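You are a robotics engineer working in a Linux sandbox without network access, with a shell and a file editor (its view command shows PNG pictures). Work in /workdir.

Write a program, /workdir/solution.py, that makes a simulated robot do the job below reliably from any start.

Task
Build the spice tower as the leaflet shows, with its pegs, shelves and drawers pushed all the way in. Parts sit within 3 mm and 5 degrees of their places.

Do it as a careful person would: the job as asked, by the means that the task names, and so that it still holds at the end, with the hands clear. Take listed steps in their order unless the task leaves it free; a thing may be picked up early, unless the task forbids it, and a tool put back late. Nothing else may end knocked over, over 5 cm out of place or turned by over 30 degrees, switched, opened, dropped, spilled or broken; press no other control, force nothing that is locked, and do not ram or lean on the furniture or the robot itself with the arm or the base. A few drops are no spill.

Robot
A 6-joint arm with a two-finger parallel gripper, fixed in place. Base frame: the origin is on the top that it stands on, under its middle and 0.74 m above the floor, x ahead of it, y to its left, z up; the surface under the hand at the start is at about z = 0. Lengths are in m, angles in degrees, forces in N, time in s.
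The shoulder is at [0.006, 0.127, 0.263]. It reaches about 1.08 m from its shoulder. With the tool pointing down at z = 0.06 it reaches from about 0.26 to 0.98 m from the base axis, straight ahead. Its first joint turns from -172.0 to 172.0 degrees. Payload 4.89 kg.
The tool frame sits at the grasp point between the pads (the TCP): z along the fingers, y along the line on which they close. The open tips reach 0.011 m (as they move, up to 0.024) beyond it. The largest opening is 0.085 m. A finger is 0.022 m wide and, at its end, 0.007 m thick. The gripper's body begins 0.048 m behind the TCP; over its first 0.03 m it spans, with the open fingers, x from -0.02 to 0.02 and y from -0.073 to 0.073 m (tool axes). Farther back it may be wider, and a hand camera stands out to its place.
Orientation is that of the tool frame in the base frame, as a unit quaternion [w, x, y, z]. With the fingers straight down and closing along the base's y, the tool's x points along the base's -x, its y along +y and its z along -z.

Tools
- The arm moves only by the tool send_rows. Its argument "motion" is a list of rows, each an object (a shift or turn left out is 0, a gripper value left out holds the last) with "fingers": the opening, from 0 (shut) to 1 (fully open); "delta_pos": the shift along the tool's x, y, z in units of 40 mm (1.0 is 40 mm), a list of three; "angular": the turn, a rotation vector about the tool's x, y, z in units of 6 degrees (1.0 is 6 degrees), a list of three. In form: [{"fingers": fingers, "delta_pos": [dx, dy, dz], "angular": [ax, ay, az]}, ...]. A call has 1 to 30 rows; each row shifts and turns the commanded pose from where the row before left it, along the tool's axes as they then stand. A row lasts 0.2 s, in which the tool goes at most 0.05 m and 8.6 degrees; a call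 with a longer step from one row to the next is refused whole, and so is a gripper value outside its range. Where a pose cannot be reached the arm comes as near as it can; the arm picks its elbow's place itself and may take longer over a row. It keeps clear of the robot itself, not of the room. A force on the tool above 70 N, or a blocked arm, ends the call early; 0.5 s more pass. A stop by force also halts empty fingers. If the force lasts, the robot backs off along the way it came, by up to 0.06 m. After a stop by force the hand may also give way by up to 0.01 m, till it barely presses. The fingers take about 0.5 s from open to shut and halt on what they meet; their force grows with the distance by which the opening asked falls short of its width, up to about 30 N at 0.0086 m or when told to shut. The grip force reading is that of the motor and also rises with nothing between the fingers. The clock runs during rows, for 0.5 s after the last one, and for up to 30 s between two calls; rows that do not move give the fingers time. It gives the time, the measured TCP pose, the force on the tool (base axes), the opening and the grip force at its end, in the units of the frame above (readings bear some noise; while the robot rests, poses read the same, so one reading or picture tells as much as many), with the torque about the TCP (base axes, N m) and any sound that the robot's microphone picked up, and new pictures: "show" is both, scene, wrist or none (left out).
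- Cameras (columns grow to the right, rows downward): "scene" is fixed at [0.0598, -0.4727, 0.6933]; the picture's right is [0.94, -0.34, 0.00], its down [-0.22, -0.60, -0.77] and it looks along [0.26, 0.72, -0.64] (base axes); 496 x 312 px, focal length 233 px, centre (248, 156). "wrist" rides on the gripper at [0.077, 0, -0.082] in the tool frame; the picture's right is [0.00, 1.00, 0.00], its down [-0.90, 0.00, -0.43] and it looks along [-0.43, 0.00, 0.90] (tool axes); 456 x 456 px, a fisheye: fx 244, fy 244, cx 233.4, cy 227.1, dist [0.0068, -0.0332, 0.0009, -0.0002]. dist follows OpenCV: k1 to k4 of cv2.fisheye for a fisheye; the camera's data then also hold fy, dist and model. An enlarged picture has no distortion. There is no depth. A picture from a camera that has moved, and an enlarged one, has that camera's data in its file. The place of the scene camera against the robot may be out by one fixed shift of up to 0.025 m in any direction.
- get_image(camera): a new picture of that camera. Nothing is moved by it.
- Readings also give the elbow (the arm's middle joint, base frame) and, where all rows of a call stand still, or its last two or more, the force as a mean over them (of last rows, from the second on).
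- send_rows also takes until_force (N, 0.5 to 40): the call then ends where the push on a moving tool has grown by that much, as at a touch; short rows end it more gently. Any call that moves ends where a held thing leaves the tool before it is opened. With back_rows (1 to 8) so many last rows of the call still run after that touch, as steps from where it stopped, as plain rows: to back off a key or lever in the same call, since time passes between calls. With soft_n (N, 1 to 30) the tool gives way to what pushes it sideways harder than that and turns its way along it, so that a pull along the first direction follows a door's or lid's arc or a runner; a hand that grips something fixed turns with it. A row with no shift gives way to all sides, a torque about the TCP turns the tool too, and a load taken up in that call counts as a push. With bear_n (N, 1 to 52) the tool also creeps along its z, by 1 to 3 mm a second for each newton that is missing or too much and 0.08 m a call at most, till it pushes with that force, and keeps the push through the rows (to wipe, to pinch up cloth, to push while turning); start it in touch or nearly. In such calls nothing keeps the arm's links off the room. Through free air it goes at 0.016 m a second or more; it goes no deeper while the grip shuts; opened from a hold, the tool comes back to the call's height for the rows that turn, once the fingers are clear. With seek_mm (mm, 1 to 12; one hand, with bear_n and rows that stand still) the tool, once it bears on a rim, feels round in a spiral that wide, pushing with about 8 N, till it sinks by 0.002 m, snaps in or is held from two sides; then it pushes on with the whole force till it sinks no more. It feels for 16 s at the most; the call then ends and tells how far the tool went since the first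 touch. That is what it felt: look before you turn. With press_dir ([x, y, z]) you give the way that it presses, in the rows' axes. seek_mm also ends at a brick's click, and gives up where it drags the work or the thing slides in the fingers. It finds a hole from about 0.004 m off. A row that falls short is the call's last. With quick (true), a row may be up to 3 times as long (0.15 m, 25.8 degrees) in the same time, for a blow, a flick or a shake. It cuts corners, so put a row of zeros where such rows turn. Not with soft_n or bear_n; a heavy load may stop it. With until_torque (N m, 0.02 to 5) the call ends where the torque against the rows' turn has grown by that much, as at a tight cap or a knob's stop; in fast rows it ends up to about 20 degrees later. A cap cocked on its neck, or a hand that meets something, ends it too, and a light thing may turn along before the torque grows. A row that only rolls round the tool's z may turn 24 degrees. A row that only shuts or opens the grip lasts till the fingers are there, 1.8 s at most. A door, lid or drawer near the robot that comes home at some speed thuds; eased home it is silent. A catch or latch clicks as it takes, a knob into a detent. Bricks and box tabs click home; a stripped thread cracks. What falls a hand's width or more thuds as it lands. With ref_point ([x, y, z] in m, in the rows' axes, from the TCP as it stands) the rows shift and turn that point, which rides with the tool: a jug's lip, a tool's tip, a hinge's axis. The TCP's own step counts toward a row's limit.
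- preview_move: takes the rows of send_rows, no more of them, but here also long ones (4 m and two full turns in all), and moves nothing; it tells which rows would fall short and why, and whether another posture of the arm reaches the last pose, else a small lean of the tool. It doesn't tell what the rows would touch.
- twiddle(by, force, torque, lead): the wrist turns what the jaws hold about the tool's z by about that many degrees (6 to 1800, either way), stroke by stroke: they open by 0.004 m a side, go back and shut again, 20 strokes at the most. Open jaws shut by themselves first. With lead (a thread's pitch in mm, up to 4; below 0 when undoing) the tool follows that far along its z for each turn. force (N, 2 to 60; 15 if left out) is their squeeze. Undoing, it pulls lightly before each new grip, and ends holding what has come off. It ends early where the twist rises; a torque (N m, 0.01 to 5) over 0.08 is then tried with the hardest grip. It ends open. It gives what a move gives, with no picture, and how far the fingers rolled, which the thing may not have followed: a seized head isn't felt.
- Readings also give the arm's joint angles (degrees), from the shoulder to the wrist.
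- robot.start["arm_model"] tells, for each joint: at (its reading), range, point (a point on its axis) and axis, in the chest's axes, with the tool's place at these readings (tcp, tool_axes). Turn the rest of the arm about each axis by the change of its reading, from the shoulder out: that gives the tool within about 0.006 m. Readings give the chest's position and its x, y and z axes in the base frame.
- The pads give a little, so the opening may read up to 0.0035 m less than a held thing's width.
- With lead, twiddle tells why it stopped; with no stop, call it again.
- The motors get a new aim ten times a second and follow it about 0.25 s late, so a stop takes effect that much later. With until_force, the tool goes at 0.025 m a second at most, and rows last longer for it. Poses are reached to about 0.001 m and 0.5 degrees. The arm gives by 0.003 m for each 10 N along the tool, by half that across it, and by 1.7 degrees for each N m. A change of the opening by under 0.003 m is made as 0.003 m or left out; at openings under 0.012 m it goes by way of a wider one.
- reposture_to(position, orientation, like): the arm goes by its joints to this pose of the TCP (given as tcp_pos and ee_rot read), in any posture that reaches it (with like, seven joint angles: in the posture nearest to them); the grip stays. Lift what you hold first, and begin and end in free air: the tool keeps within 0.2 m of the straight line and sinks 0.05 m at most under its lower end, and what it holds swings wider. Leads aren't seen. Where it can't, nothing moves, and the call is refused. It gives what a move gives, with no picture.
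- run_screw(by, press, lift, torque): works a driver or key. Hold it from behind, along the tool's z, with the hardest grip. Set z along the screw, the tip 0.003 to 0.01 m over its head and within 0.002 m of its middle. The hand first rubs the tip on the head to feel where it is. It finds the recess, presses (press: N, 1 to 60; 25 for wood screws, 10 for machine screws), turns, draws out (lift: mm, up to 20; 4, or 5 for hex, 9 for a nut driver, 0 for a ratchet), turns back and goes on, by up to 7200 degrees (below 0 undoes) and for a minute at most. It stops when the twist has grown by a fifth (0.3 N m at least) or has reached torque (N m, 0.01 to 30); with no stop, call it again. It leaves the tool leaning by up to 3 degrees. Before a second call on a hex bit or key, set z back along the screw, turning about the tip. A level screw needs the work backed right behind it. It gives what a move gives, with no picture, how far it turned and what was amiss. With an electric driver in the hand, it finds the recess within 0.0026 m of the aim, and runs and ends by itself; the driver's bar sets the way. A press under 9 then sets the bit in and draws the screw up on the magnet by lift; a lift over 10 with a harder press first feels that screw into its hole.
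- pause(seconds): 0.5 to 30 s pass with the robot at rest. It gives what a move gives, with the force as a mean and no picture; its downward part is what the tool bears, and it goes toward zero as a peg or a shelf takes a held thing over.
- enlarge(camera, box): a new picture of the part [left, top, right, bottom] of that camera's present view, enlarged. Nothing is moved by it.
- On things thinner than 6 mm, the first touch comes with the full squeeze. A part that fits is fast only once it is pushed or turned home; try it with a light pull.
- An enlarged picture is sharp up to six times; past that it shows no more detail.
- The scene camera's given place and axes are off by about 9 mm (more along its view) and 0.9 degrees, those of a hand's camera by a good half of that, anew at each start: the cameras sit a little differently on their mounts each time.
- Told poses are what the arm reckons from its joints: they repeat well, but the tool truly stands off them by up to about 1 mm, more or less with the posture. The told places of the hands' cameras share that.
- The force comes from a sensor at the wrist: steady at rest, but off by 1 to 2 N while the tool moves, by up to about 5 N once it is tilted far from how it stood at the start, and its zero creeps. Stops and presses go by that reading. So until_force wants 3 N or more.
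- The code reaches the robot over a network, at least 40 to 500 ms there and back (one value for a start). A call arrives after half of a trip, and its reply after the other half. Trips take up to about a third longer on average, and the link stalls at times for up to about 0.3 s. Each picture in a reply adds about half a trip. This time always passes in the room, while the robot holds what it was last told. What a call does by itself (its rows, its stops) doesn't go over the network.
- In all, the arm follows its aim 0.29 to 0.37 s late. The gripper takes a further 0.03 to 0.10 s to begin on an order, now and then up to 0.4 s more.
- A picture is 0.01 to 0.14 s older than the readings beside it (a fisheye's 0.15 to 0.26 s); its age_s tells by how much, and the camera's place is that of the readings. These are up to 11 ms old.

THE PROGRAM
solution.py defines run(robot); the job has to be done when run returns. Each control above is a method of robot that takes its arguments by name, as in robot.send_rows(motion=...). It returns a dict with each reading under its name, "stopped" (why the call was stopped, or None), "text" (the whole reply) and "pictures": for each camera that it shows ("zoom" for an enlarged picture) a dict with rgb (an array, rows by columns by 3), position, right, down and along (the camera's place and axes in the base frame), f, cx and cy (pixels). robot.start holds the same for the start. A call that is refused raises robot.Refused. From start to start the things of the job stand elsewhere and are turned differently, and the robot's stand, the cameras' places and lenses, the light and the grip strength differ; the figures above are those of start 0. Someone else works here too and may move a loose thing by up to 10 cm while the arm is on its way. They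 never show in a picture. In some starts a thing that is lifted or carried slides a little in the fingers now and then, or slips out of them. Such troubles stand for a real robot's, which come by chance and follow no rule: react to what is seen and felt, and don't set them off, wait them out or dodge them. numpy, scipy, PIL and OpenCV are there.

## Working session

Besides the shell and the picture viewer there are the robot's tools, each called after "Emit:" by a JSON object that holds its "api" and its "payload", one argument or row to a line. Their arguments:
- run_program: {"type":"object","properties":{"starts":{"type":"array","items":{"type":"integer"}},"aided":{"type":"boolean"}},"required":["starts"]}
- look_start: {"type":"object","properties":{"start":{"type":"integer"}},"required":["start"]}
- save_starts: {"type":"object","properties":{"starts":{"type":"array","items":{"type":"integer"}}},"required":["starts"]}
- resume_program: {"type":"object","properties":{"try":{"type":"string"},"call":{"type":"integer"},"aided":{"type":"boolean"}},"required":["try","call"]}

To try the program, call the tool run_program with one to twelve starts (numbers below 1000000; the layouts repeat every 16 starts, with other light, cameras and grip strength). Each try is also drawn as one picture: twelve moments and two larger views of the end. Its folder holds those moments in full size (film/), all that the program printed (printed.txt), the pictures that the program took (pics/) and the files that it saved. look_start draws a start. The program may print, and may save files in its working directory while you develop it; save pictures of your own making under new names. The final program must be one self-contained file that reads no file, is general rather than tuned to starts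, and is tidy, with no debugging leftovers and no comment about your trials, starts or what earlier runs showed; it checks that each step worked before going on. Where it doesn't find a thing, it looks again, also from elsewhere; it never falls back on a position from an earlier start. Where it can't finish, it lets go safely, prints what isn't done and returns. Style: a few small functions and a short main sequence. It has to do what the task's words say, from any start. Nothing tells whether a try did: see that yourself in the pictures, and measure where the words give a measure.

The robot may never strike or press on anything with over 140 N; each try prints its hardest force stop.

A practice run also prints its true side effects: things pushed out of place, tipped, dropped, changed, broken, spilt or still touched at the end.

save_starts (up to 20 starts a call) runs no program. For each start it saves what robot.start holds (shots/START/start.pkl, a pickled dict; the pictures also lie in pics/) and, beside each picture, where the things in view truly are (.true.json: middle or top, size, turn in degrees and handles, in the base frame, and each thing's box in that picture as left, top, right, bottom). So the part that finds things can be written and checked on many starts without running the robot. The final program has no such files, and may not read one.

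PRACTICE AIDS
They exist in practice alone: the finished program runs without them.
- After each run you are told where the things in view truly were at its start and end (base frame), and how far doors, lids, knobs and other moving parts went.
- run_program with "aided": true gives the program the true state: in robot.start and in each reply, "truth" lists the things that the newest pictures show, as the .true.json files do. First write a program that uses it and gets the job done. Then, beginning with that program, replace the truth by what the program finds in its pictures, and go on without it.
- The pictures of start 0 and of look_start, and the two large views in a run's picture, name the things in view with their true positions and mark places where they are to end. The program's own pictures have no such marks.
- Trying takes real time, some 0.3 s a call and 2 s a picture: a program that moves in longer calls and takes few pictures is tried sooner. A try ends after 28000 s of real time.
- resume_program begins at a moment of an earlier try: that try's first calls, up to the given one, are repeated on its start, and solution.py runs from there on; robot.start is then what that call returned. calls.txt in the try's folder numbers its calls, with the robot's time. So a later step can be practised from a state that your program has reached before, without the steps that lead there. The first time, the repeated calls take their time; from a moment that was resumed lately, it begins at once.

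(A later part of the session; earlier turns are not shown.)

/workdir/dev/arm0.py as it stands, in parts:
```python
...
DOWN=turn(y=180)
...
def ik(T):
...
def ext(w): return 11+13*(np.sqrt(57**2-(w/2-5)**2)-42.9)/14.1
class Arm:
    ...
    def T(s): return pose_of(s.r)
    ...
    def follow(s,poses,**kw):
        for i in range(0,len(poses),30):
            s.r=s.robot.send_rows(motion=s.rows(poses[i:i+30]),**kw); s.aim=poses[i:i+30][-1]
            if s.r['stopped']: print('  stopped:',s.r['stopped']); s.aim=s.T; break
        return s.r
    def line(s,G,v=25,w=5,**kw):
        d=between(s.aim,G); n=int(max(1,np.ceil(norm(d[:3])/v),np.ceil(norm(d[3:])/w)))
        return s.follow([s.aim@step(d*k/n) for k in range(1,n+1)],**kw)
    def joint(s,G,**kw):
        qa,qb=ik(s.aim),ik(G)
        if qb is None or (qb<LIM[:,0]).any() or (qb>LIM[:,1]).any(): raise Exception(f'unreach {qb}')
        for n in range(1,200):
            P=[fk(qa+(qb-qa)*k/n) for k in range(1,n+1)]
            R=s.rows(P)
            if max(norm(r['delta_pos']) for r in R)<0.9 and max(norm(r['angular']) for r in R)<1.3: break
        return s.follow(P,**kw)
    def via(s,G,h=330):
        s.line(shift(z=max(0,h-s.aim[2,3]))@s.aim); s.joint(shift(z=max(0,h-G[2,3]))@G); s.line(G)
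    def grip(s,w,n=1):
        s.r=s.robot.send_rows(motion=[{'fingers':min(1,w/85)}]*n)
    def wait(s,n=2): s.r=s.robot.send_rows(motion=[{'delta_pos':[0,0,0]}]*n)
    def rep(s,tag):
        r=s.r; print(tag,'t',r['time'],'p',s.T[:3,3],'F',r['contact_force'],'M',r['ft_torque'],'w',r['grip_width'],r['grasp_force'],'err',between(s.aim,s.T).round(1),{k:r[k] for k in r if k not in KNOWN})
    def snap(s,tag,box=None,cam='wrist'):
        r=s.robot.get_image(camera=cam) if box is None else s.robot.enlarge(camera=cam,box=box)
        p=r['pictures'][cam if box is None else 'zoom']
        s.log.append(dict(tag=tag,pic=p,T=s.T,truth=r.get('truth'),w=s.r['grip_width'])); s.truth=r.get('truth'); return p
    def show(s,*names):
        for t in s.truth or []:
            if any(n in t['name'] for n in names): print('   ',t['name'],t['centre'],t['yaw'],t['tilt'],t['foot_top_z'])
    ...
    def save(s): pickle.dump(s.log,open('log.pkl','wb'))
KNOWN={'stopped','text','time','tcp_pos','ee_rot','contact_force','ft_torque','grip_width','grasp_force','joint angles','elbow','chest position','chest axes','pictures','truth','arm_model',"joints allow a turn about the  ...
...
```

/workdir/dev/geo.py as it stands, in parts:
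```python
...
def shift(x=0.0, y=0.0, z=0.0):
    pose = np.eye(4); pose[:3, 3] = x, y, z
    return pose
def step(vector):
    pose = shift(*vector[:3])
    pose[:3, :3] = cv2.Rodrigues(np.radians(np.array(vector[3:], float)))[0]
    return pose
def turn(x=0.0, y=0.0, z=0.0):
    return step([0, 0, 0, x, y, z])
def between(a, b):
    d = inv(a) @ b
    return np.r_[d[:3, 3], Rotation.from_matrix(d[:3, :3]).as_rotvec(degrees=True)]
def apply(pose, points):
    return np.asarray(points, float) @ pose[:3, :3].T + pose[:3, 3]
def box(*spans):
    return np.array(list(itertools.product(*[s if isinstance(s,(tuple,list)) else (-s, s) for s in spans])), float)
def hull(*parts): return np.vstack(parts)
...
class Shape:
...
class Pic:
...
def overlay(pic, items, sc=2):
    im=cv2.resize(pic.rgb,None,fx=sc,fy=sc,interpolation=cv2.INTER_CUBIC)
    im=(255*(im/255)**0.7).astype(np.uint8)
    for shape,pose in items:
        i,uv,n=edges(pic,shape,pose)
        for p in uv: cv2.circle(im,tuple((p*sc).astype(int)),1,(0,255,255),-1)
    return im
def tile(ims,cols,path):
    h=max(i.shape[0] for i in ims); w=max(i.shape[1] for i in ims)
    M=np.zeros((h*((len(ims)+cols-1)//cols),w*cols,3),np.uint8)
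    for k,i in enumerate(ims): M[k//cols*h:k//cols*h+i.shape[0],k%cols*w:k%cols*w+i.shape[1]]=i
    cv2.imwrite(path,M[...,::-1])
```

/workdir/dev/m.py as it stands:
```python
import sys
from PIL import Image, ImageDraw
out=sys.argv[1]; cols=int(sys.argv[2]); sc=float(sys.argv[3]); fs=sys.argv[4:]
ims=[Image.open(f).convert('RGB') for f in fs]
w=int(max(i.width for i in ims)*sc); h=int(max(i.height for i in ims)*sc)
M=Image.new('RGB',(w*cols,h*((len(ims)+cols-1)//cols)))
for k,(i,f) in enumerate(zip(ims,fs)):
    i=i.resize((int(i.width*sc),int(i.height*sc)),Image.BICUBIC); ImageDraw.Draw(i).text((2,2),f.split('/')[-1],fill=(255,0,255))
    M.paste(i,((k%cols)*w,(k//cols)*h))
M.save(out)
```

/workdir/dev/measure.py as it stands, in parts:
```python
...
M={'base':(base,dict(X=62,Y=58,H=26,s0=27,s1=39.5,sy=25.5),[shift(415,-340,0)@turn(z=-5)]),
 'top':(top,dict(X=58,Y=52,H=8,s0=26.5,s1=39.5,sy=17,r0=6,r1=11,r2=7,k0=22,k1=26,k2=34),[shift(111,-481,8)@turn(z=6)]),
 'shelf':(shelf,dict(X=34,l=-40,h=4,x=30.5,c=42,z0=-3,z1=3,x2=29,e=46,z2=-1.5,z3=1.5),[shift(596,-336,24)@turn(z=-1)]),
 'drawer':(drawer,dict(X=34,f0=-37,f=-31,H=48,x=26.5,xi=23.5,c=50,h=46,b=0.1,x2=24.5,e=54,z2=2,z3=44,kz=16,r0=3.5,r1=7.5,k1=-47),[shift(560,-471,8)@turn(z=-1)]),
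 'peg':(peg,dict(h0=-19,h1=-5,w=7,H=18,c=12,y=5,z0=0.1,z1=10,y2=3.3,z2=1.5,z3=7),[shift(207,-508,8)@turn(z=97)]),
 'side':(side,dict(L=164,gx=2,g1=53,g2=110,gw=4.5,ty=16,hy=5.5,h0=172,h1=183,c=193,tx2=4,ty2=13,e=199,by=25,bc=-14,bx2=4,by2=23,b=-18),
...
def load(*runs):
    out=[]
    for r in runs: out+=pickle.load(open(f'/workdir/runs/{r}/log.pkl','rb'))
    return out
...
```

```bash
cd /workdir; d=$(ls -d runs/* | tail -1); cd $d; head -c 3000 printed.txt;  python3 ../../dev/m.py ../../view/a.png 3 1.3 $(ls pics/*zoom.png) $(ls pics/*wrist.png | tail -2|head -1)
```

```text
above t 10.9 p [ 430.1 -480.1   30.3] F [0.2, -0.3, 0.2] M [0.05, 0.03, 0.01] w 0.0852 0.1 err [-0.1  0.1 -0.3  0.2  0.1  0. ] {}
  stopped: stopped in row 22: the force on the tool changed by as much as was asked; the commanded pose now lies on the row's line, as far along as the tool got
touch 85 ext 11.0 t 16.0 p [ 430.1 -480.4   11.1] F [-0.6, -0.3, 1.4] M [0.04, -0.05, 0.0] w 0.0852 0.0 err [ 0.  0.  0.  0. -0.  0.] {'stopped in row 22': "the force on the tool changed by as much as was asked; the commanded pose now lies on the row's line, as far along as the tool got"}
rest t 17.1 p [ 430.1 -480.4   11.1] F [-0.1, -0.1, 1.3] M [0.03, 0.02, 0.0] w 0.0852 0.1 err [ 0.  0.  0.  0. -0.  0.] {}
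up t 18.1 p [ 429.9 -479.9   40.7] F [0.1, -0.5, -0.3] M [0.08, 0.02, -0.01] w 0.0852 0.0 err [ 0.5 -0.2  0.4  0.2 -0.   0. ] {}
above t 21.2 p [ 430.  -480.2   29.5] F [-0.2, 0.2, 0.7] M [-0.02, 0.0, 0.0] w 0.0552 0.1 err [-0.2 -0.   0.5  0.2  0.1  0. ] {}
  stopped: stopped in row 13: the force on the tool changed by as much as was asked; the commanded pose now lies on the row's line, as far along as the tool got
touch 55 ext 19.7 t 24.4 p [ 430.2 -480.1   20. ] F [-0.3, 0.1, 1.4] M [0.01, -0.01, 0.0] w 0.0552 0.1 err [ 0. -0.  0.  0. -0.  0.] {'stopped in row 13': "the force on the tool changed by as much as was asked; the commanded pose now lies on the row's line, as far along as the tool got"}
rest t 25.5 p [ 430.2 -480.1   20.1] F [0.0, 0.0, 0.9] M [-0.04, 0.02, -0.01] w 0.0552 0.1 err [ 0.  -0.  -0.1  0.2 -0.   0. ] {}
up t 26.6 p [ 430.2 -480.3   49.6] F [-0.1, -0.1, -0.7] M [0.02, -0.02, -0.02] w 0.0552 0.1 err [-0.2  0.   0.4  0.  -0.2  0. ] {}
above t 29.6 p [ 429.7 -480.    29.8] F [-0.4, -0.2, 0.2] M [0.04, -0.05, 0.01] w 0.0125 0.1 err [-0.  -0.3  0.2  0.1 -0.1  0. ] {}
  stopped: stopped in row 8: the force on the tool changed by as much as was asked; the commanded pose now lies on the row's line, as far along as the tool got
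touch 12 ext 24.0 t 31.8 p [ 429.8 -479.9   24.4] F [-0.1, 0.0, 0.5] M [0.03, -0.02, 0.0] w 0.0125 0.0 err [ 0. -0.  0. -0.  0.  0.] {'stopped in row 8': "the force on the tool changed by as much as was asked; the commanded pose now lies on the row's line, as far along as the tool got"}
rest t 32.9 p [ 429.8 -479.9   24.4] F [0.0, -0.2, 0.6] M [0.04, -0.01, 0.01] w 0.0125 0.0 err [ 0.  -0.   0.  -0.1 -0.1  0. ] {}
up t 34.0 p [ 429.7 -479.4   53.9] F [0.6, -0.5, 0.0] M [0.07, 0.09, -0.01] w 0.0125 0.0 err [ 0.5 -0.1  0.5 -0.1 -0.1  0. ] {}
above t 37.1 p [ 429.8 -479.7   29.8] F [0.2, -0.3, 0.7] M [0.05, 0.04, 0.01] w 0.0 23.6 err [ 0.3 -0.2  0.2 -0.4 -0.1  0. ] {}
  stopped: stopped in row 8: the force on the tool changed by as much as was asked; the commanded pose now lies on the row's line, as far along as the tool got
touch 0 ext 23.8 t 39.3 p [ 429.8 -479.8   24.1] F [0.0, 0.1, 1.3] M [0.03, 0.02, 0.02] w 0.0 23.3 err [-0. -0.  0. -0. -0. -0.] {'stopped in row 8': "the force on the tool changed by as much as was as
```

View /workdir/view/a.png

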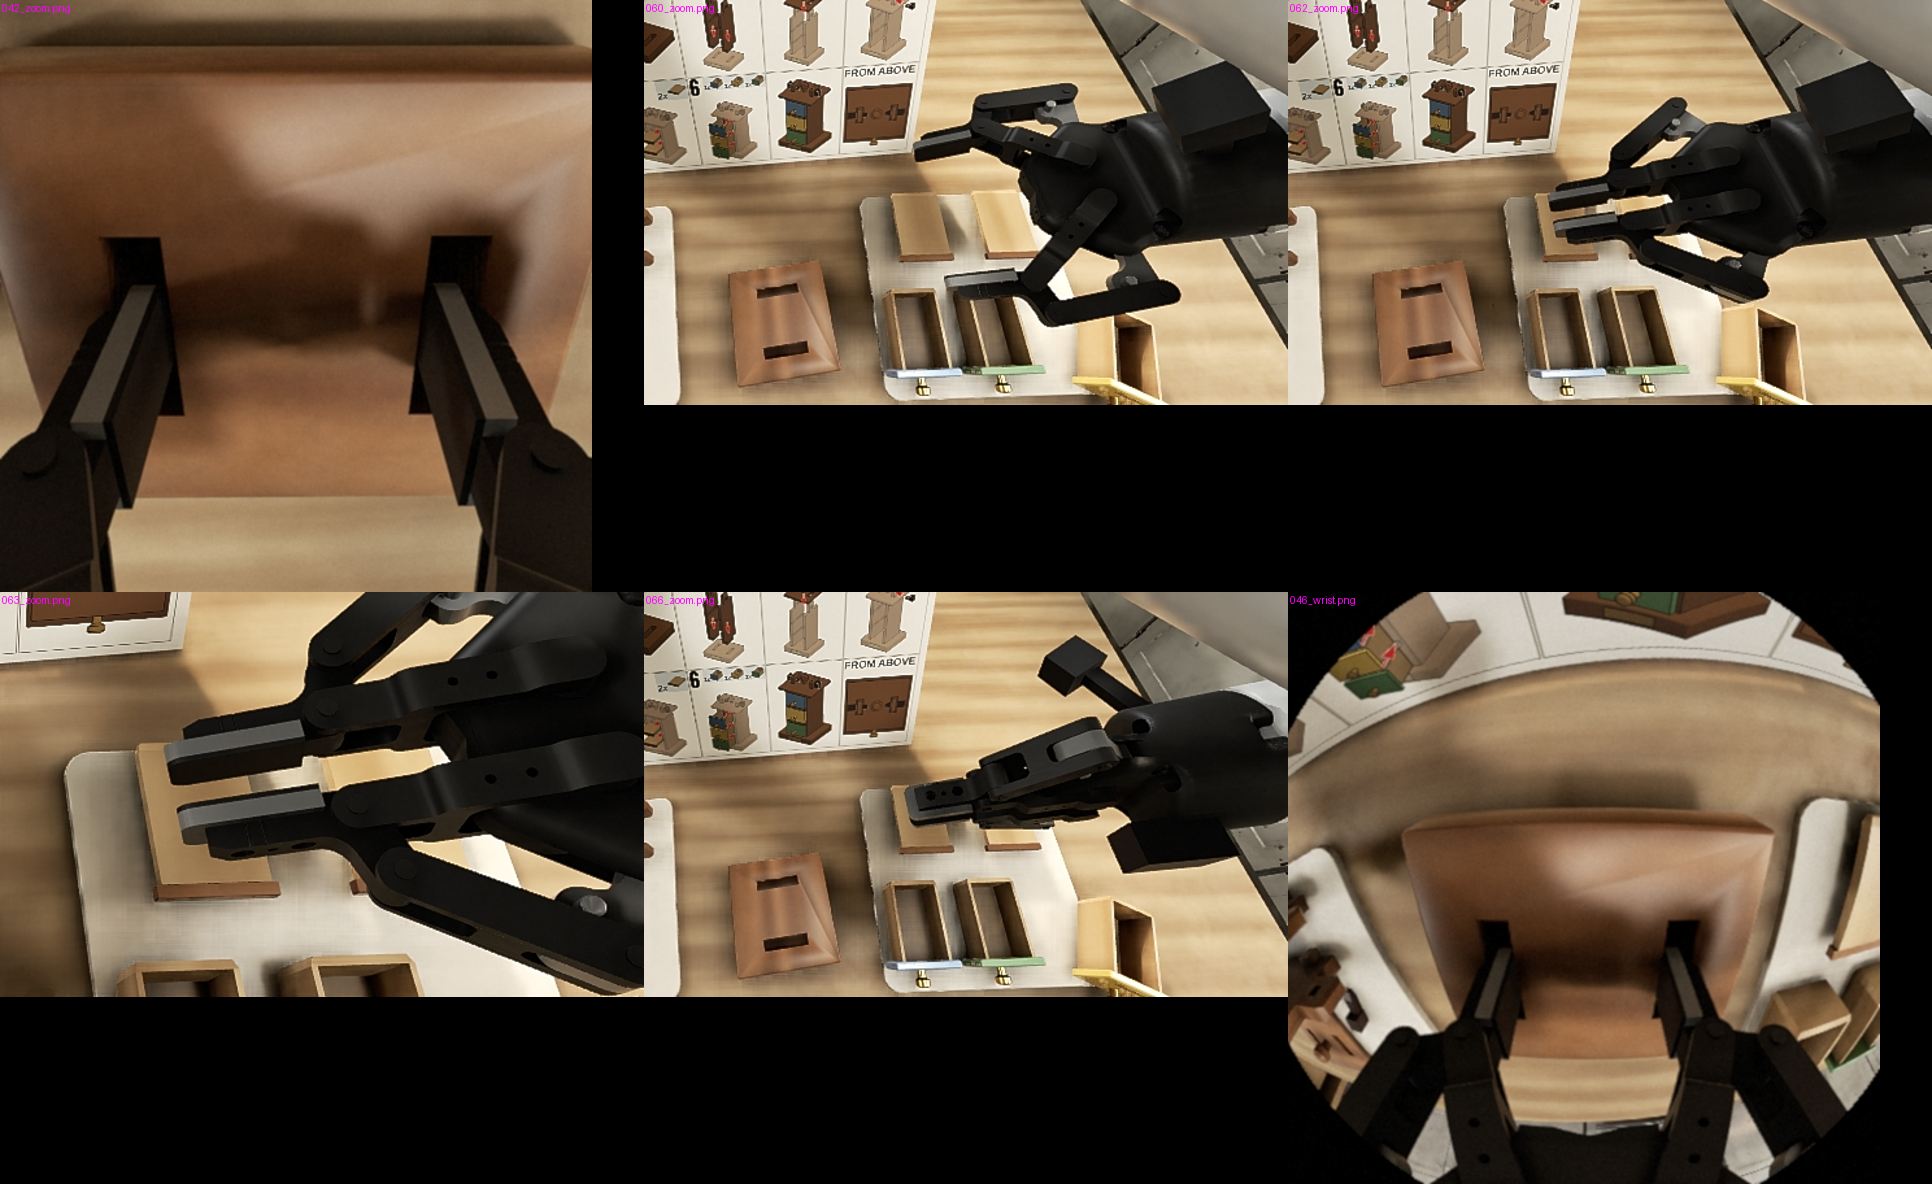

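```bash
cd /workdir; python3 - <<'E'
s=open('dev/arm0.py').read()
s=s.replace("print('  stopped:',s.r['stopped'])","print('  stopped:',s.r['stopped'][:60])").replace("if k not in KNOWN}","if k not in KNOWN and not k.startswith('stopped')}")
s+='''
def hand(p,yaw,lean,depth=0): return shift(*p)@turn(z=yaw)@turn(y=lean)@DOWN@shift(z=-depth)
def push(a,G,n,tag,**kw):
    A=a.aim; d=between(A,G)
    for k in range(1,n+1):
        a.line(A@step(d*k/n),v=3); a.rep(f'{tag} {k}')
        if norm(a.F)>kw.get('limit',30): break
'''
s=s.replace("print(tag,'t',r['time'],'p',s.T[:3,3],","print(tag,s.T[:3,3],")
open('dev/arm0.py','w').write(s)
E
cat > dev/e1.py <<'E'
def run(robot):
    a=Arm(robot)
    Bs=shift(414.3,-339.2,0)@turn(z=-5.3)
    G=Bs@hand((0,0,26-5.5),-90,0,ext(55))
    a.grip(57); a.via(shift(z=20)@G,250); a.line(G,v=4)
    a.grip(0); a.line(shift(z=10)@a.aim,v=10)
    B2=shift(410,-440,0)@turn(z=-85); G2=B2@inv(Bs)@G
    a.joint(shift(z=10)@G2); a.line(G2,v=3); a.grip(57); a.line(shift(z=60)@a.aim); a.snap('l'); a.show('base')
    g=hand((0,-24,144),90,-45,5)
    for (x,y),slot in (((148.7,-375.3),shift(-33,0,26)),((142.7,-323.3),shift(33,0,26)@turn(z=180))):
        S=shift(x,y,51)@turn(z=6.5)@turn(y=90)@turn(z=-90)@shift(0,0,-91.5)
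        a.grip(22); a.via(S@g@shift(z=-50),330); a.snap('sidepre'); a.line(S@g,v=8); a.rep('at'); a.grip(0); a.rep('grip')
        a.line(shift(z=120)@a.aim,v=15); a.wait(); a.rep('lifted'); a.snap('held'); a.show('side')
        G=B2@slot@g
        a.line(shift(z=100)@a.aim); a.joint(shift(z=120)@G); a.line(shift(z=25)@G); a.wait(); a.rep('pre'); a.snap('sideins'); a.snap('sideins',[140,30,326,260]); a.show('side','base')
        a.line(shift(z=18)@G,v=4); push(a,shift(z=-4)@G,7,'in'); a.snap('in'); a.show('side','base')
        a.line(G); a.grip(22); a.line(a.aim@shift(z=-60)); a.snap('after'); a.show('side','base')
    Tp=shift(110.6,-480.1,8)@turn(z=6.5); g=hand((0,0,14),180,0,ext(22))
    a.grip(45); a.via(shift(z=40)@Tp@g,330); a.line(Tp@g,v=8); a.grip(0); a.rep('grip')
    G=B2@shift(z=190)@g
    a.via(shift(z=45)@G,330); a.wait(); a.rep('pre'); a.snap('topins'); a.show('top','side')
    a.line(shift(z=37)@G,v=4); push(a,shift(z=-5)@G,7,'in'); a.line(G); a.grip(45); a.line(shift(z=60)@G); a.snap('after'); a.show('side','base','top')
    a.save()
E
cat dev/geo.py dev/arm0.py dev/e1.py > solution.py; python3 -c "
exec(open('solution.py').read())
B2=shift(410,-440,0)@turn(z=-85);g=hand((0,-24,144),90,-45,5)
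for (x,y),slot in (((148.7,-375.3),shift(-33,0,26)),((142.7,-323.3),shift(33,0,26)@turn(z=180))):
    S=shift(x,y,51)@turn(z=6.5)@turn(y=90)@turn(z=-90)@shift(0,0,-91.5)
    print(ik(S@g),ik(B2@slot@g))
Tp=shift(110.6,-480.1,8)@turn(z=6.5); g=hand((0,0,14),180,0,ext(22)); print(ik(Tp@g),ik(B2@shift(z=190)@g))
"
```

```text
[-64.59  27.71 128.53 138.29 131.99 -64.16] [-87.96  14.85 130.89 142.79  45.08 -94.18]
[-62.2   24.25 135.06 139.34 131.21 -61.13] [-50.4   40.19  79.4   90.01 125.59 134.29]
[-100.1    27.18  127.17  154.35   90.     73.4 ] [ -65.29   15.14  106.14  121.28   90.   -160.29]
```

Emit:
{"api": "run_program", "payload": {
  "starts": [5],
  "aided": true
}}

```text
start 5: the program ran to its end; ended at 137 s after 94 calls; force stops 0; side effects: none; picture: runs/008_start5/film.png
truly, at the start (base frame, m): spice tower base middle [0.415, -0.34, 0.013], turned -5.0 degrees; grooved side middle [0.143, -0.324, 0.051], turned 96.0 degrees; locking peg middle [0.213, -0.413, 0.017], turned -101.0 degrees; sliding shelf middle [0.596, -0.336, 0.024], turned -1.0 degrees; grooved side middle [0.149, -0.376, 0.051], turned 96.0 degrees; locking peg middle [0.207, -0.508, 0.017], turned -83.0 degrees; sliding shelf middle [0.706, -0.338, 0.024], turned -1.0 degrees; tower top middle [0.111, -0.481, 0.027], turned 6.0 degrees; green spice drawer middle [0.648, -0.473, 0.032], turned -1.0 degrees; yellow spice drawer middle [0.777, -0.505, 0.031], turned -25.0 degrees; blue spice drawer middle [0.56, -0.471, 0.032], turned -1.0 degrees; spice tower leaflet middle [0.404, -0.126, 0.133], turned 2.0 degrees; tower drawer board middle [0.65, -0.41, 0.01], turned -1.0 degrees
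truly, at the end (base frame, m): spice tower base middle [0.41, -0.44, 0.013], turned -85.0 degrees; grooved side middle [0.413, -0.47, 0.118], turned -85.0 degrees; locking peg middle [0.213, -0.413, 0.017], turned -101.0 degrees; sliding shelf middle [0.597, -0.336, 0.024], turned -1.0 degrees; grooved side middle [0.541, -0.395, 0.06], turned 95.0 degrees; locking peg middle [0.207, -0.508, 0.017], turned -83.0 degrees; sliding shelf middle [0.706, -0.338, 0.024], turned -1.0 degrees; tower top middle [0.41, -0.433, 0.206], turned -85.0 degrees; green spice drawer middle [0.648, -0.473, 0.032], turned -1.0 degrees; yellow spice drawer middle [0.777, -0.505, 0.031], turned -25.0 degrees; blue spice drawer middle [0.56, -0.471, 0.032], turned -1.0 degrees; spice tower leaflet middle [0.396, -0.144, 0.133], turned 7.0 degrees; tower drawer board middle [0.65, -0.41, 0.01], turned -1.0 degrees; tower panel board middle [0.154, -0.415, 0.012], turned 6.0 degrees
0.7  182. ] F [0.2, -0.2, 0.4] M [0.05, -0.19, -0.02] w 0.012 32.0 err [ 0.5  0.3 -0.3 -0.  -0.1 -0.3] {}
in 4 [ 441.  -470.5  179.3] F [0.4, -0.3, 0.2] M [0.06, -0.14, -0.15] w 0.012 32.8 err [ 0.2  0.1 -0.7 -0.  -0.1 -0.3] {}
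in 5 [ 440.9 -470.7  175.7] F [-0.2, 0.2, 0.0] M [0.03, -0.13, -0.02] w 0.012 32.5 err [ 0.5  0.3 -0.3 -0.  -0.1 -0.3] {}
in 6 [ 440.9 -470.7  174. ] F [-0.6, 0.3, 4.1] M [0.08, -0.14, -0.04] w 0.012 32.9 err [-0.5  0.3 -1.3 -0.  -0.2 -0.3] {}
in 7 [ 441.2 -470.9  174. ] F [-1.6, 1.3, 12.3] M [0.16, -0.05, -0.06] w 0.012 32.9 err [-2.6  0.5 -3.8  0.  -0.2 -0.2] {}
    spice tower base [0.41, -0.44, 0.013] -85.0 0 [0.0, 0.026]
    grooved side [0.413, -0.473, 0.118] -85.0 0 [0.009, 0.226]
    grooved side [0.541, -0.395, 0.06] 95.0 97 [0.004, 0.116]
    spice tower base [0.41, -0.44, 0.013] -85.0 0 [0.0, 0.026]
    grooved side [0.413, -0.473, 0.118] -85.0 0 [0.009, 0.226]
    grooved side [0.541, -0.395, 0.06] 95.0 97 [0.004, 0.116]
grip [ 110.8 -480.7   46.1] F [-0.2, 0.1, 1.2] M [0.12, 0.06, -0.02] w 0.0216 32.5 err [ 0.1  0.6 -0.4  0.1 -0.2  0.1] {}
pre [ 411.1 -440.8  273.1] F [-0.5, -0.4, -0.4] M [0.07, -0.06, 0.01] w 0.0216 32.3 err [ 0.9 -1.  -0.4  0.2  0.   0.2] {}
    grooved side [0.413, -0.473, 0.118] -85.0 0 [0.009, 0.226]
    grooved side [0.541, -0.395, 0.06] 95.0 97 [0.004, 0.116]
    tower top [0.411, -0.441, 0.254] -85.0 0 [0.235, 0.273]
in 1 [ 410.9 -440.8  258.9] F [-0.1, -0.1, -0.1] M [0.05, 0.04, 0.0] w 0.0216 32.6 err [ 0.9 -0.8 -0.2  0.1 -0.1  0.2] {}
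in 2 [ 410.6 -440.6  252.6] F [-0.8, -0.3, -0.5] M [0.05, -0.07, 0.01] w 0.0216 32.8 err [ 0.7 -0.5  0.1  0.2  0.   0.2] {}
in 3 [ 410.6 -440.7  246.9] F [0.1, 0.0, -0.3] M [0.04, 0.05, 0.0] w 0.0216 32.8 err [ 0.7 -0.5 -0.2  0.1 -0.1  0.2] {}
in 4 [ 410.6 -440.8  240.9] F [0.2, -0.2, -0.7] M [0.06, 0.02, 0.01] w 0.0216 32.6 err [ 0.8 -0.5 -0.2  0.2  0.   0.2] {}
in 5 [ 410.7 -440.6  234.7] F [-0.2, -0.5, -0.4] M [0.09, -0.04, 0.0] w 0.0216 32.7 err [ 0.7 -0.6  0.   0.1 -0.1  0.2] {}
in 6 [ 410.4 -440.6  228.6] F [0.0, -0.1, -0.8] M [0.04, -0.01, 0.0] w 0.0216 32.7 err [ 0.6 -0.3  0.1  0.2  0.   0.2] {}
in 7 [ 411.  -440.6  225.9] F [-1.1, 0.9, 7.0] M [0.08, 0.0, 0.01] w 0.0216 33.1 err [ 0.7 -0.9 -3.2  0.1  0.1  0.2] {}
    spice tower base [0.41, -0.44, 0.013] -85.0 0 [0.0, 0.026]
    grooved side [0.413, -0.47, 0.118] -85.0 2 [0.009, 0.226]
    grooved side [0.541, -0.395, 0.06] 95.0 97 [0.004, 0.116]
    tower top [0.41, -0.433, 0.206] -85.0 7 [0.179, 0.232]
```

```bash
cd /workdir; d=$(ls -d runs/* | tail -1); cd $d; head -c 4000 printed.txt;  python3 ../../dev/m.py ../../view/a.png 5 0.85 $(ls pics/*.png | tail -n +4)
```

```text
    spice tower base [0.41, -0.44, 0.013] -85.0 0 [0.0, 0.026]
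at [ 204.7 -369.2   80.2] F [0.5, 0.2, 1.2] M [0.03, -0.09, 0.0] w 0.0221 0.0 err [ 1.  -0.3 -1.4 -0.2  0.1 -0. ] {}
grip [ 204.8 -369.1   80.3] F [0.6, 0.0, 1.2] M [0.04, -0.1, 0.0] w 0.012 33.1 err [ 1.  -0.2 -1.5 -0.2  0.1 -0. ] {}
lifted [ 204.4 -369.9  199.7] F [-0.3, 0.0, -0.2] M [0.05, -0.21, -0.01] w 0.012 32.8 err [ 0.9 -0.9 -0.8 -0.2  0.  -0. ] {}
    grooved side [0.143, -0.324, 0.051] 96.0 90 [0.008, 0.094]
    grooved side [0.149, -0.376, 0.17] 96.0 90 [0.127, 0.213]
pre [ 380.4 -409.7  199.4] F [1.6, 0.9, -1.5] M [-0.07, 0.19, -0.05] w 0.012 32.5 err [-1.1 -0.2 -0.1  0.2  0.2  0.1] {}
    spice tower base [0.41, -0.44, 0.013] -85.0 0 [0.0, 0.026]
    grooved side [0.143, -0.324, 0.051] 96.0 90 [0.008, 0.094]
    grooved side [0.404, -0.408, 0.142] 95.0 7 [0.028, 0.255]
in 1 [ 380.1 -409.8  190.2] F [1.5, 1.2, 2.6] M [0.03, 0.14, -0.03] w 0.012 32.9 err [-1.5 -0.3 -1.   0.1  0.2  0.1] {}
in 2 [ 379.7 -410.6  190.3] F [1.9, 2.2, 11.1] M [0.16, 0.22, -0.02] w 0.012 32.6 err [-3.5 -1.1 -3.6 -0.1 -0.1  0.2] {}
in 3 [ 379.7 -410.7  190. ] F [2.3, 2.5, 18.9] M [0.18, 0.02, 0.0] w 0.012 32.8 err [-5.5 -1.2 -5.6 -0.  -0.6  0. ] {}
in 4 [ 379.7 -410.9  188.2] F [3.5, 3.2, 23.3] M [0.19, -0.21, -0.03] w 0.012 33.1 err [-6.5 -1.4 -6.6  0.  -0.9  0. ] {}
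in 5 [ 380.8 -410.8  185.1] F [3.8, 2.9, 22.9] M [0.23, -0.27, 0.01] w 0.012 32.4 err [-7.3 -1.4 -5.9  0.  -1.1  0. ] {}
in 6 [ 380.6 -410.7  181.3] F [3.5, 3.3, 22.6] M [0.2, -0.29, -0.01] w 0.012 32.9 err [-6.7 -1.2 -5.5  0.  -1.1  0. ] {}
in 7 [ 380.6 -410.4  178.8] F [4.2, 3.0, 23.3] M [0.19, -0.19, 0.02] w 0.012 32.6 err [-7.1 -1.  -6.   0.  -1.1  0. ] {}
    spice tower base [0.41, -0.44, 0.013] -85.0 0 [0.0, 0.026]
    grooved side [0.143, -0.324, 0.051] 96.0 90 [0.008, 0.094]
    grooved side [0.405, -0.408, 0.132] 95.0 8 [0.019, 0.246]
    spice tower base [0.41, -0.44, 0.013] -85.0 0 [0.0, 0.026]
    grooved side [0.143, -0.324, 0.051] 96.0 90 [0.008, 0.094]
    grooved side [0.541, -0.395, 0.06] 95.0 97 [0.004, 0.116]
at [ 199.2 -317.1   78.9] F [0.4, -0.1, 1.4] M [0.07, -0.12, -0.01] w 0.0221 0.0 err [-0.3 -0.2 -0.8 -0.1  0.   0. ] {}
grip [ 199.3 -317.1   79. ] F [0.9, 0.0, 1.5] M [0.07, -0.04, -0.05] w 0.012 32.8 err [-0.3 -0.2 -1.  -0.1  0.1  0. ] {}
lifted [ 198.8 -317.1  198.7] F [-0.3, -0.2, -0.4] M [0.07, -0.19, -0.03] w 0.012 32.7 err [-0.2 -0.2 -0.4 -0.1 -0.1  0. ] {}
    grooved side [0.143, -0.323, 0.171] 96.0 90 [0.127, 0.214]
    grooved side [0.541, -0.395, 0.06] 95.0 97 [0.004, 0.116]
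pre [ 440.6 -470.9  198.2] F [-0.1, -0.1, 0.4] M [0.05, -0.21, -0.03] w 0.012 32.5 err [ 0.4  0.4  0.1 -0.1 -0.1 -0.3] {}
    spice tower base [0.41, -0.44, 0.013] -85.0 0 [0.0, 0.026]
    grooved side [0.413, -0.474, 0.142] -85.0 0 [0.033, 0.251]
    grooved side [0.541, -0.395, 0.06] 95.0 97 [0.004, 0.116]
in 1 [ 441.5 -470.6  188.5] F [-0.3, -0.1, 0.6] M [0.09, -0.1, -0.06] w 0.012 33.1 err [ 0.8  0.2 -0.9 -0.  -0.2 -0.3] {}
in 2 [ 440.5 -470.8  184.9] F [0.1, 0.0, -0.4] M [0.11, -0.11, -0.06] w 0.012 33.0 err [ 0.4  0.3  0.1 -0.  -0.1 -0.3] {}
in 3 [ 440.9 -470.7  182. ] F [0.2, -0.2, 0.4] M [0.05, -0.19, -0.02] w 0.012 32.0 err [ 0.5  0.3 -0.3 -0.  -0.1 -0.3] {}
in 4 [ 441.  -470.5  179.3] F [0.4, -0.3, 0.2] M [0.06, -0.14, -0.15] w 0.012 32.8 err [ 0.2  0.1 -0.7 -0.  -0.1 -0.3] {}
in 5 [ 440.9 -470.7  175.7] F [-0.2, 0.2, 0.0] M [0.03, -0.13, -0.02] w 0.012 32.5 err [ 0.5  0.3 -0.3 -0.  -0.1 -0.3] {}
in 6 [ 440.9 -470.7  174. ] F [-0.6, 0.3, 4.1] M [0.08, -0.14, -0.04] w 0.012 32.9 err [-0.5  0.3 -1.3 -0.  -0.2 -0.3] {}
in 7 [ 441.2 -470.9  174. ] F [-1.6, 1.3, 12.3] M [0.16, -0.05, -0.06] w 0.012 32.9 err [-2.6  0.5 -3.8  0.  -0.2 -0.2] {}
    spice tower base [0.41, -0.44, 0.013] -85.0 0 [0.0, 0.026]
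    grooved side [0.413, -0.473, 0.118] -85.0 0 [0.009, 0.226]
    grooved side [0.541, -0.395, 0.06] 95.0 97 [0.004, 0.116]
    spice tower base [0.41, -0.44, 0.013] -85.0 0 [0.0, 0.026]
    grooved si
```

View /workdir/view/a.png

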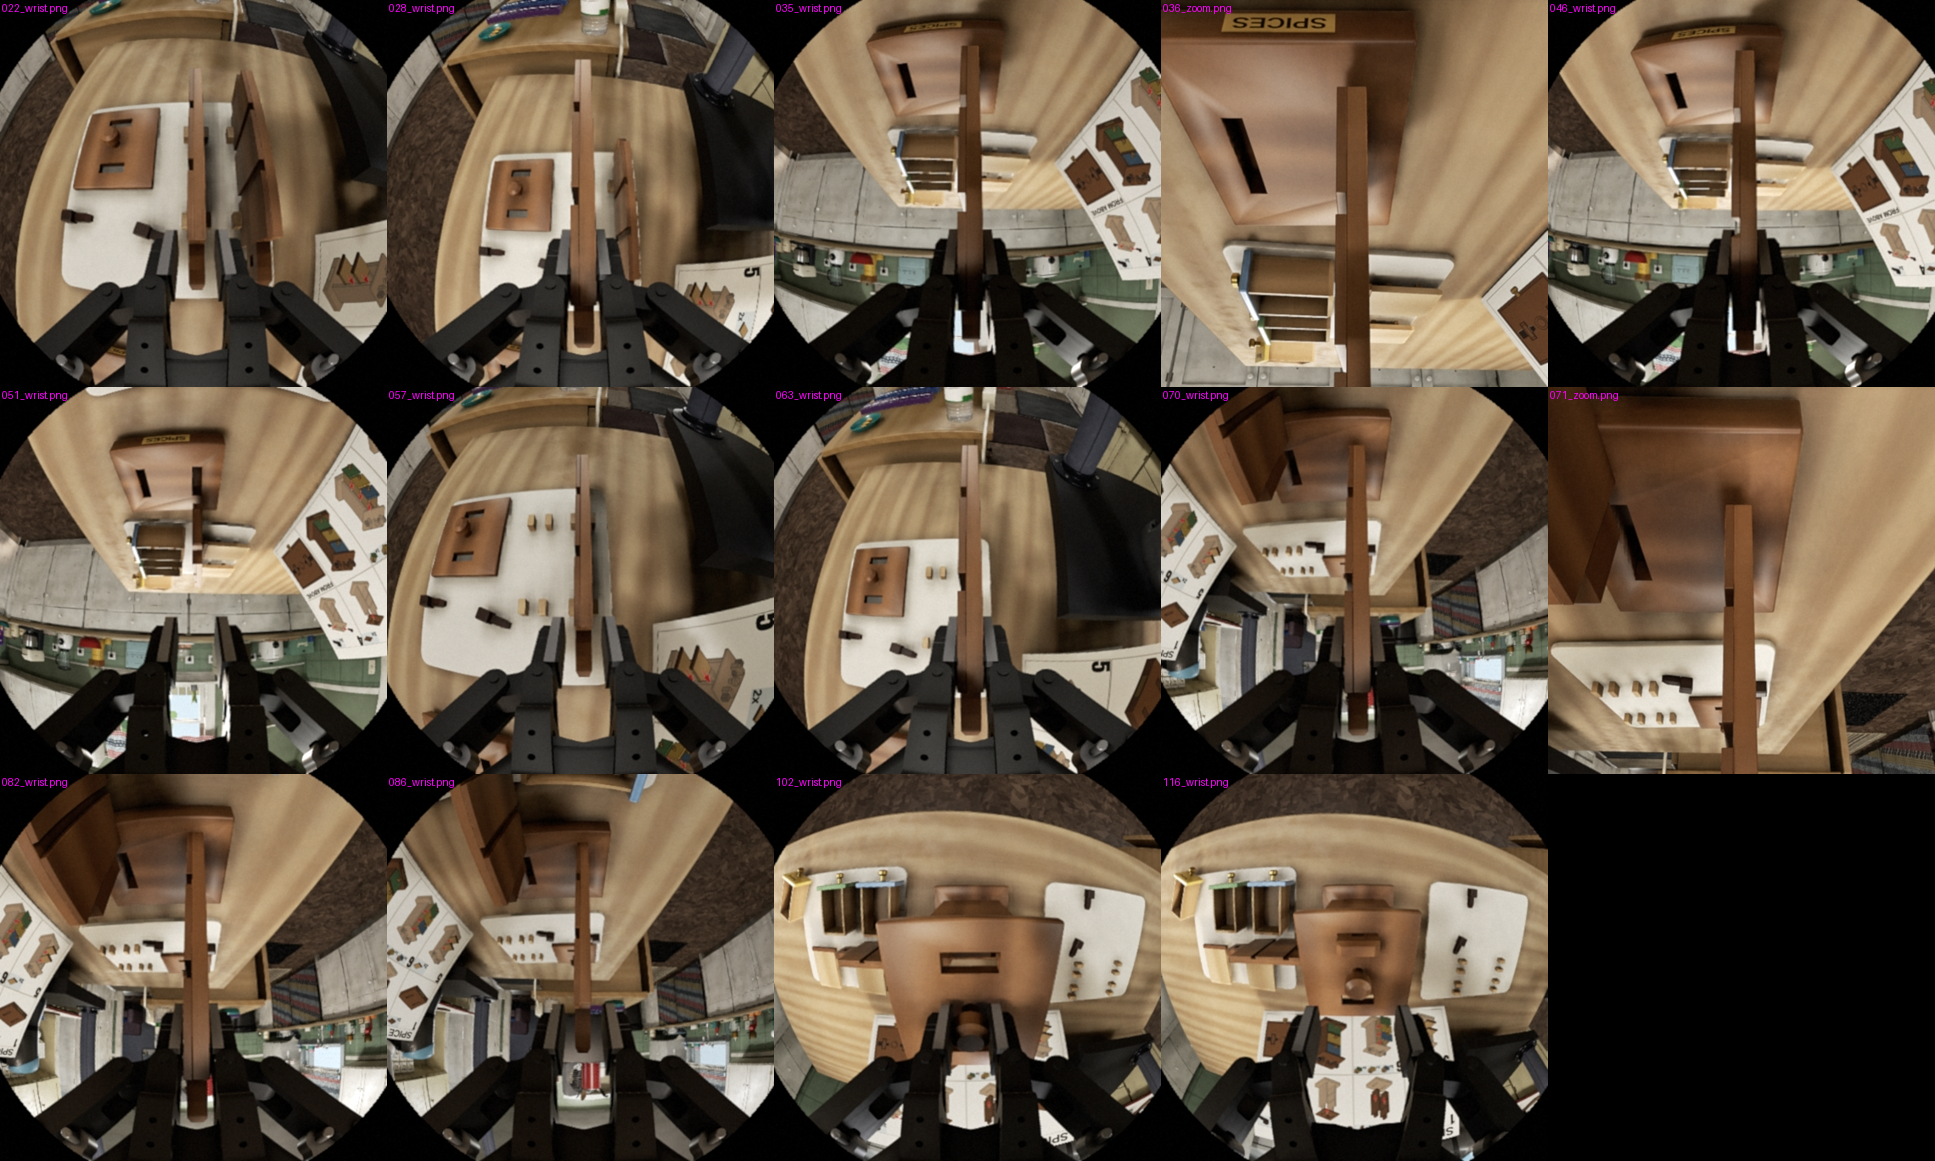

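```bash
cd /workdir
cat > dev/t1.py <<'E'
from measure import *
def leaf(p):
    g=p.get; T=shift(0,g('y0'),0)@turn(x=-g('a'))
    return [apply(T,box(g('X'),(0,2),(g('z0'),g('H')))),box(g('fx'),(g('y0')+3,g('fy')),(0,3))]
M['leaf']=(leaf,dict(y0=-96,a=22,X=210,z0=0,H=285,fx=150,fy=96),None)
ims=[]
for i,c,yaw in ((0,(478,220),54),(10,(134,-515),104),(2,(507,-184),-6),(13,(499,-134),0),(11,(383,-125),2),(5,(404,-126),2)):
    s=pickle.load(open(f'../shots/{i}/start.pkl','rb')); P=shift(*c,0)@turn(z=yaw)
    S=Shape(leaf(M['leaf'][1]),8)
    ims.append(overlay(Pic(s['pictures']['wrist' if i!=5 else 'scene']),[(S,P)],1.3))
tile(ims,3,'/workdir/view/a.png')
L=load('007_start5')
def handm(w):
    e=11+13*(np.sqrt(57**2-(w/2-5)**2)-42.9)/14.1; out=[]
    for s in (1,-1):
        f=lambda a,b:(s*a,s*b)
        out+=[box(11,f(w/2,w/2+7),(e-37.5,e)),box(8,f(w/2+7,w/2+13),(e-45,e-6)),hull(box(8,f(w/2+20,w/2+32),(e-45,)),box(8,f(56,68),(-85,)))]
    out+=[box(37.5,37.5,(-140,-80)),box((-60,-37),22,(-150,-100)),apply(shift(77,0,-82)@turn(y=-25.5),box(14,14,(-24,0)))]
    return Shape(out,2)
ims=[]
for e in L:
    if e['tag']=='hand':
        p=Pic(e['pic']); ims.append(overlay(p,[(handm(e['w']*1000),shift(*map(float,sys.argv[1:4]))@e['T'])],1.7))
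tile(ims,2,'/workdir/view/b.png')
E
cd dev; python3 t1.py 0 0 0
```

```text
(no output)
```

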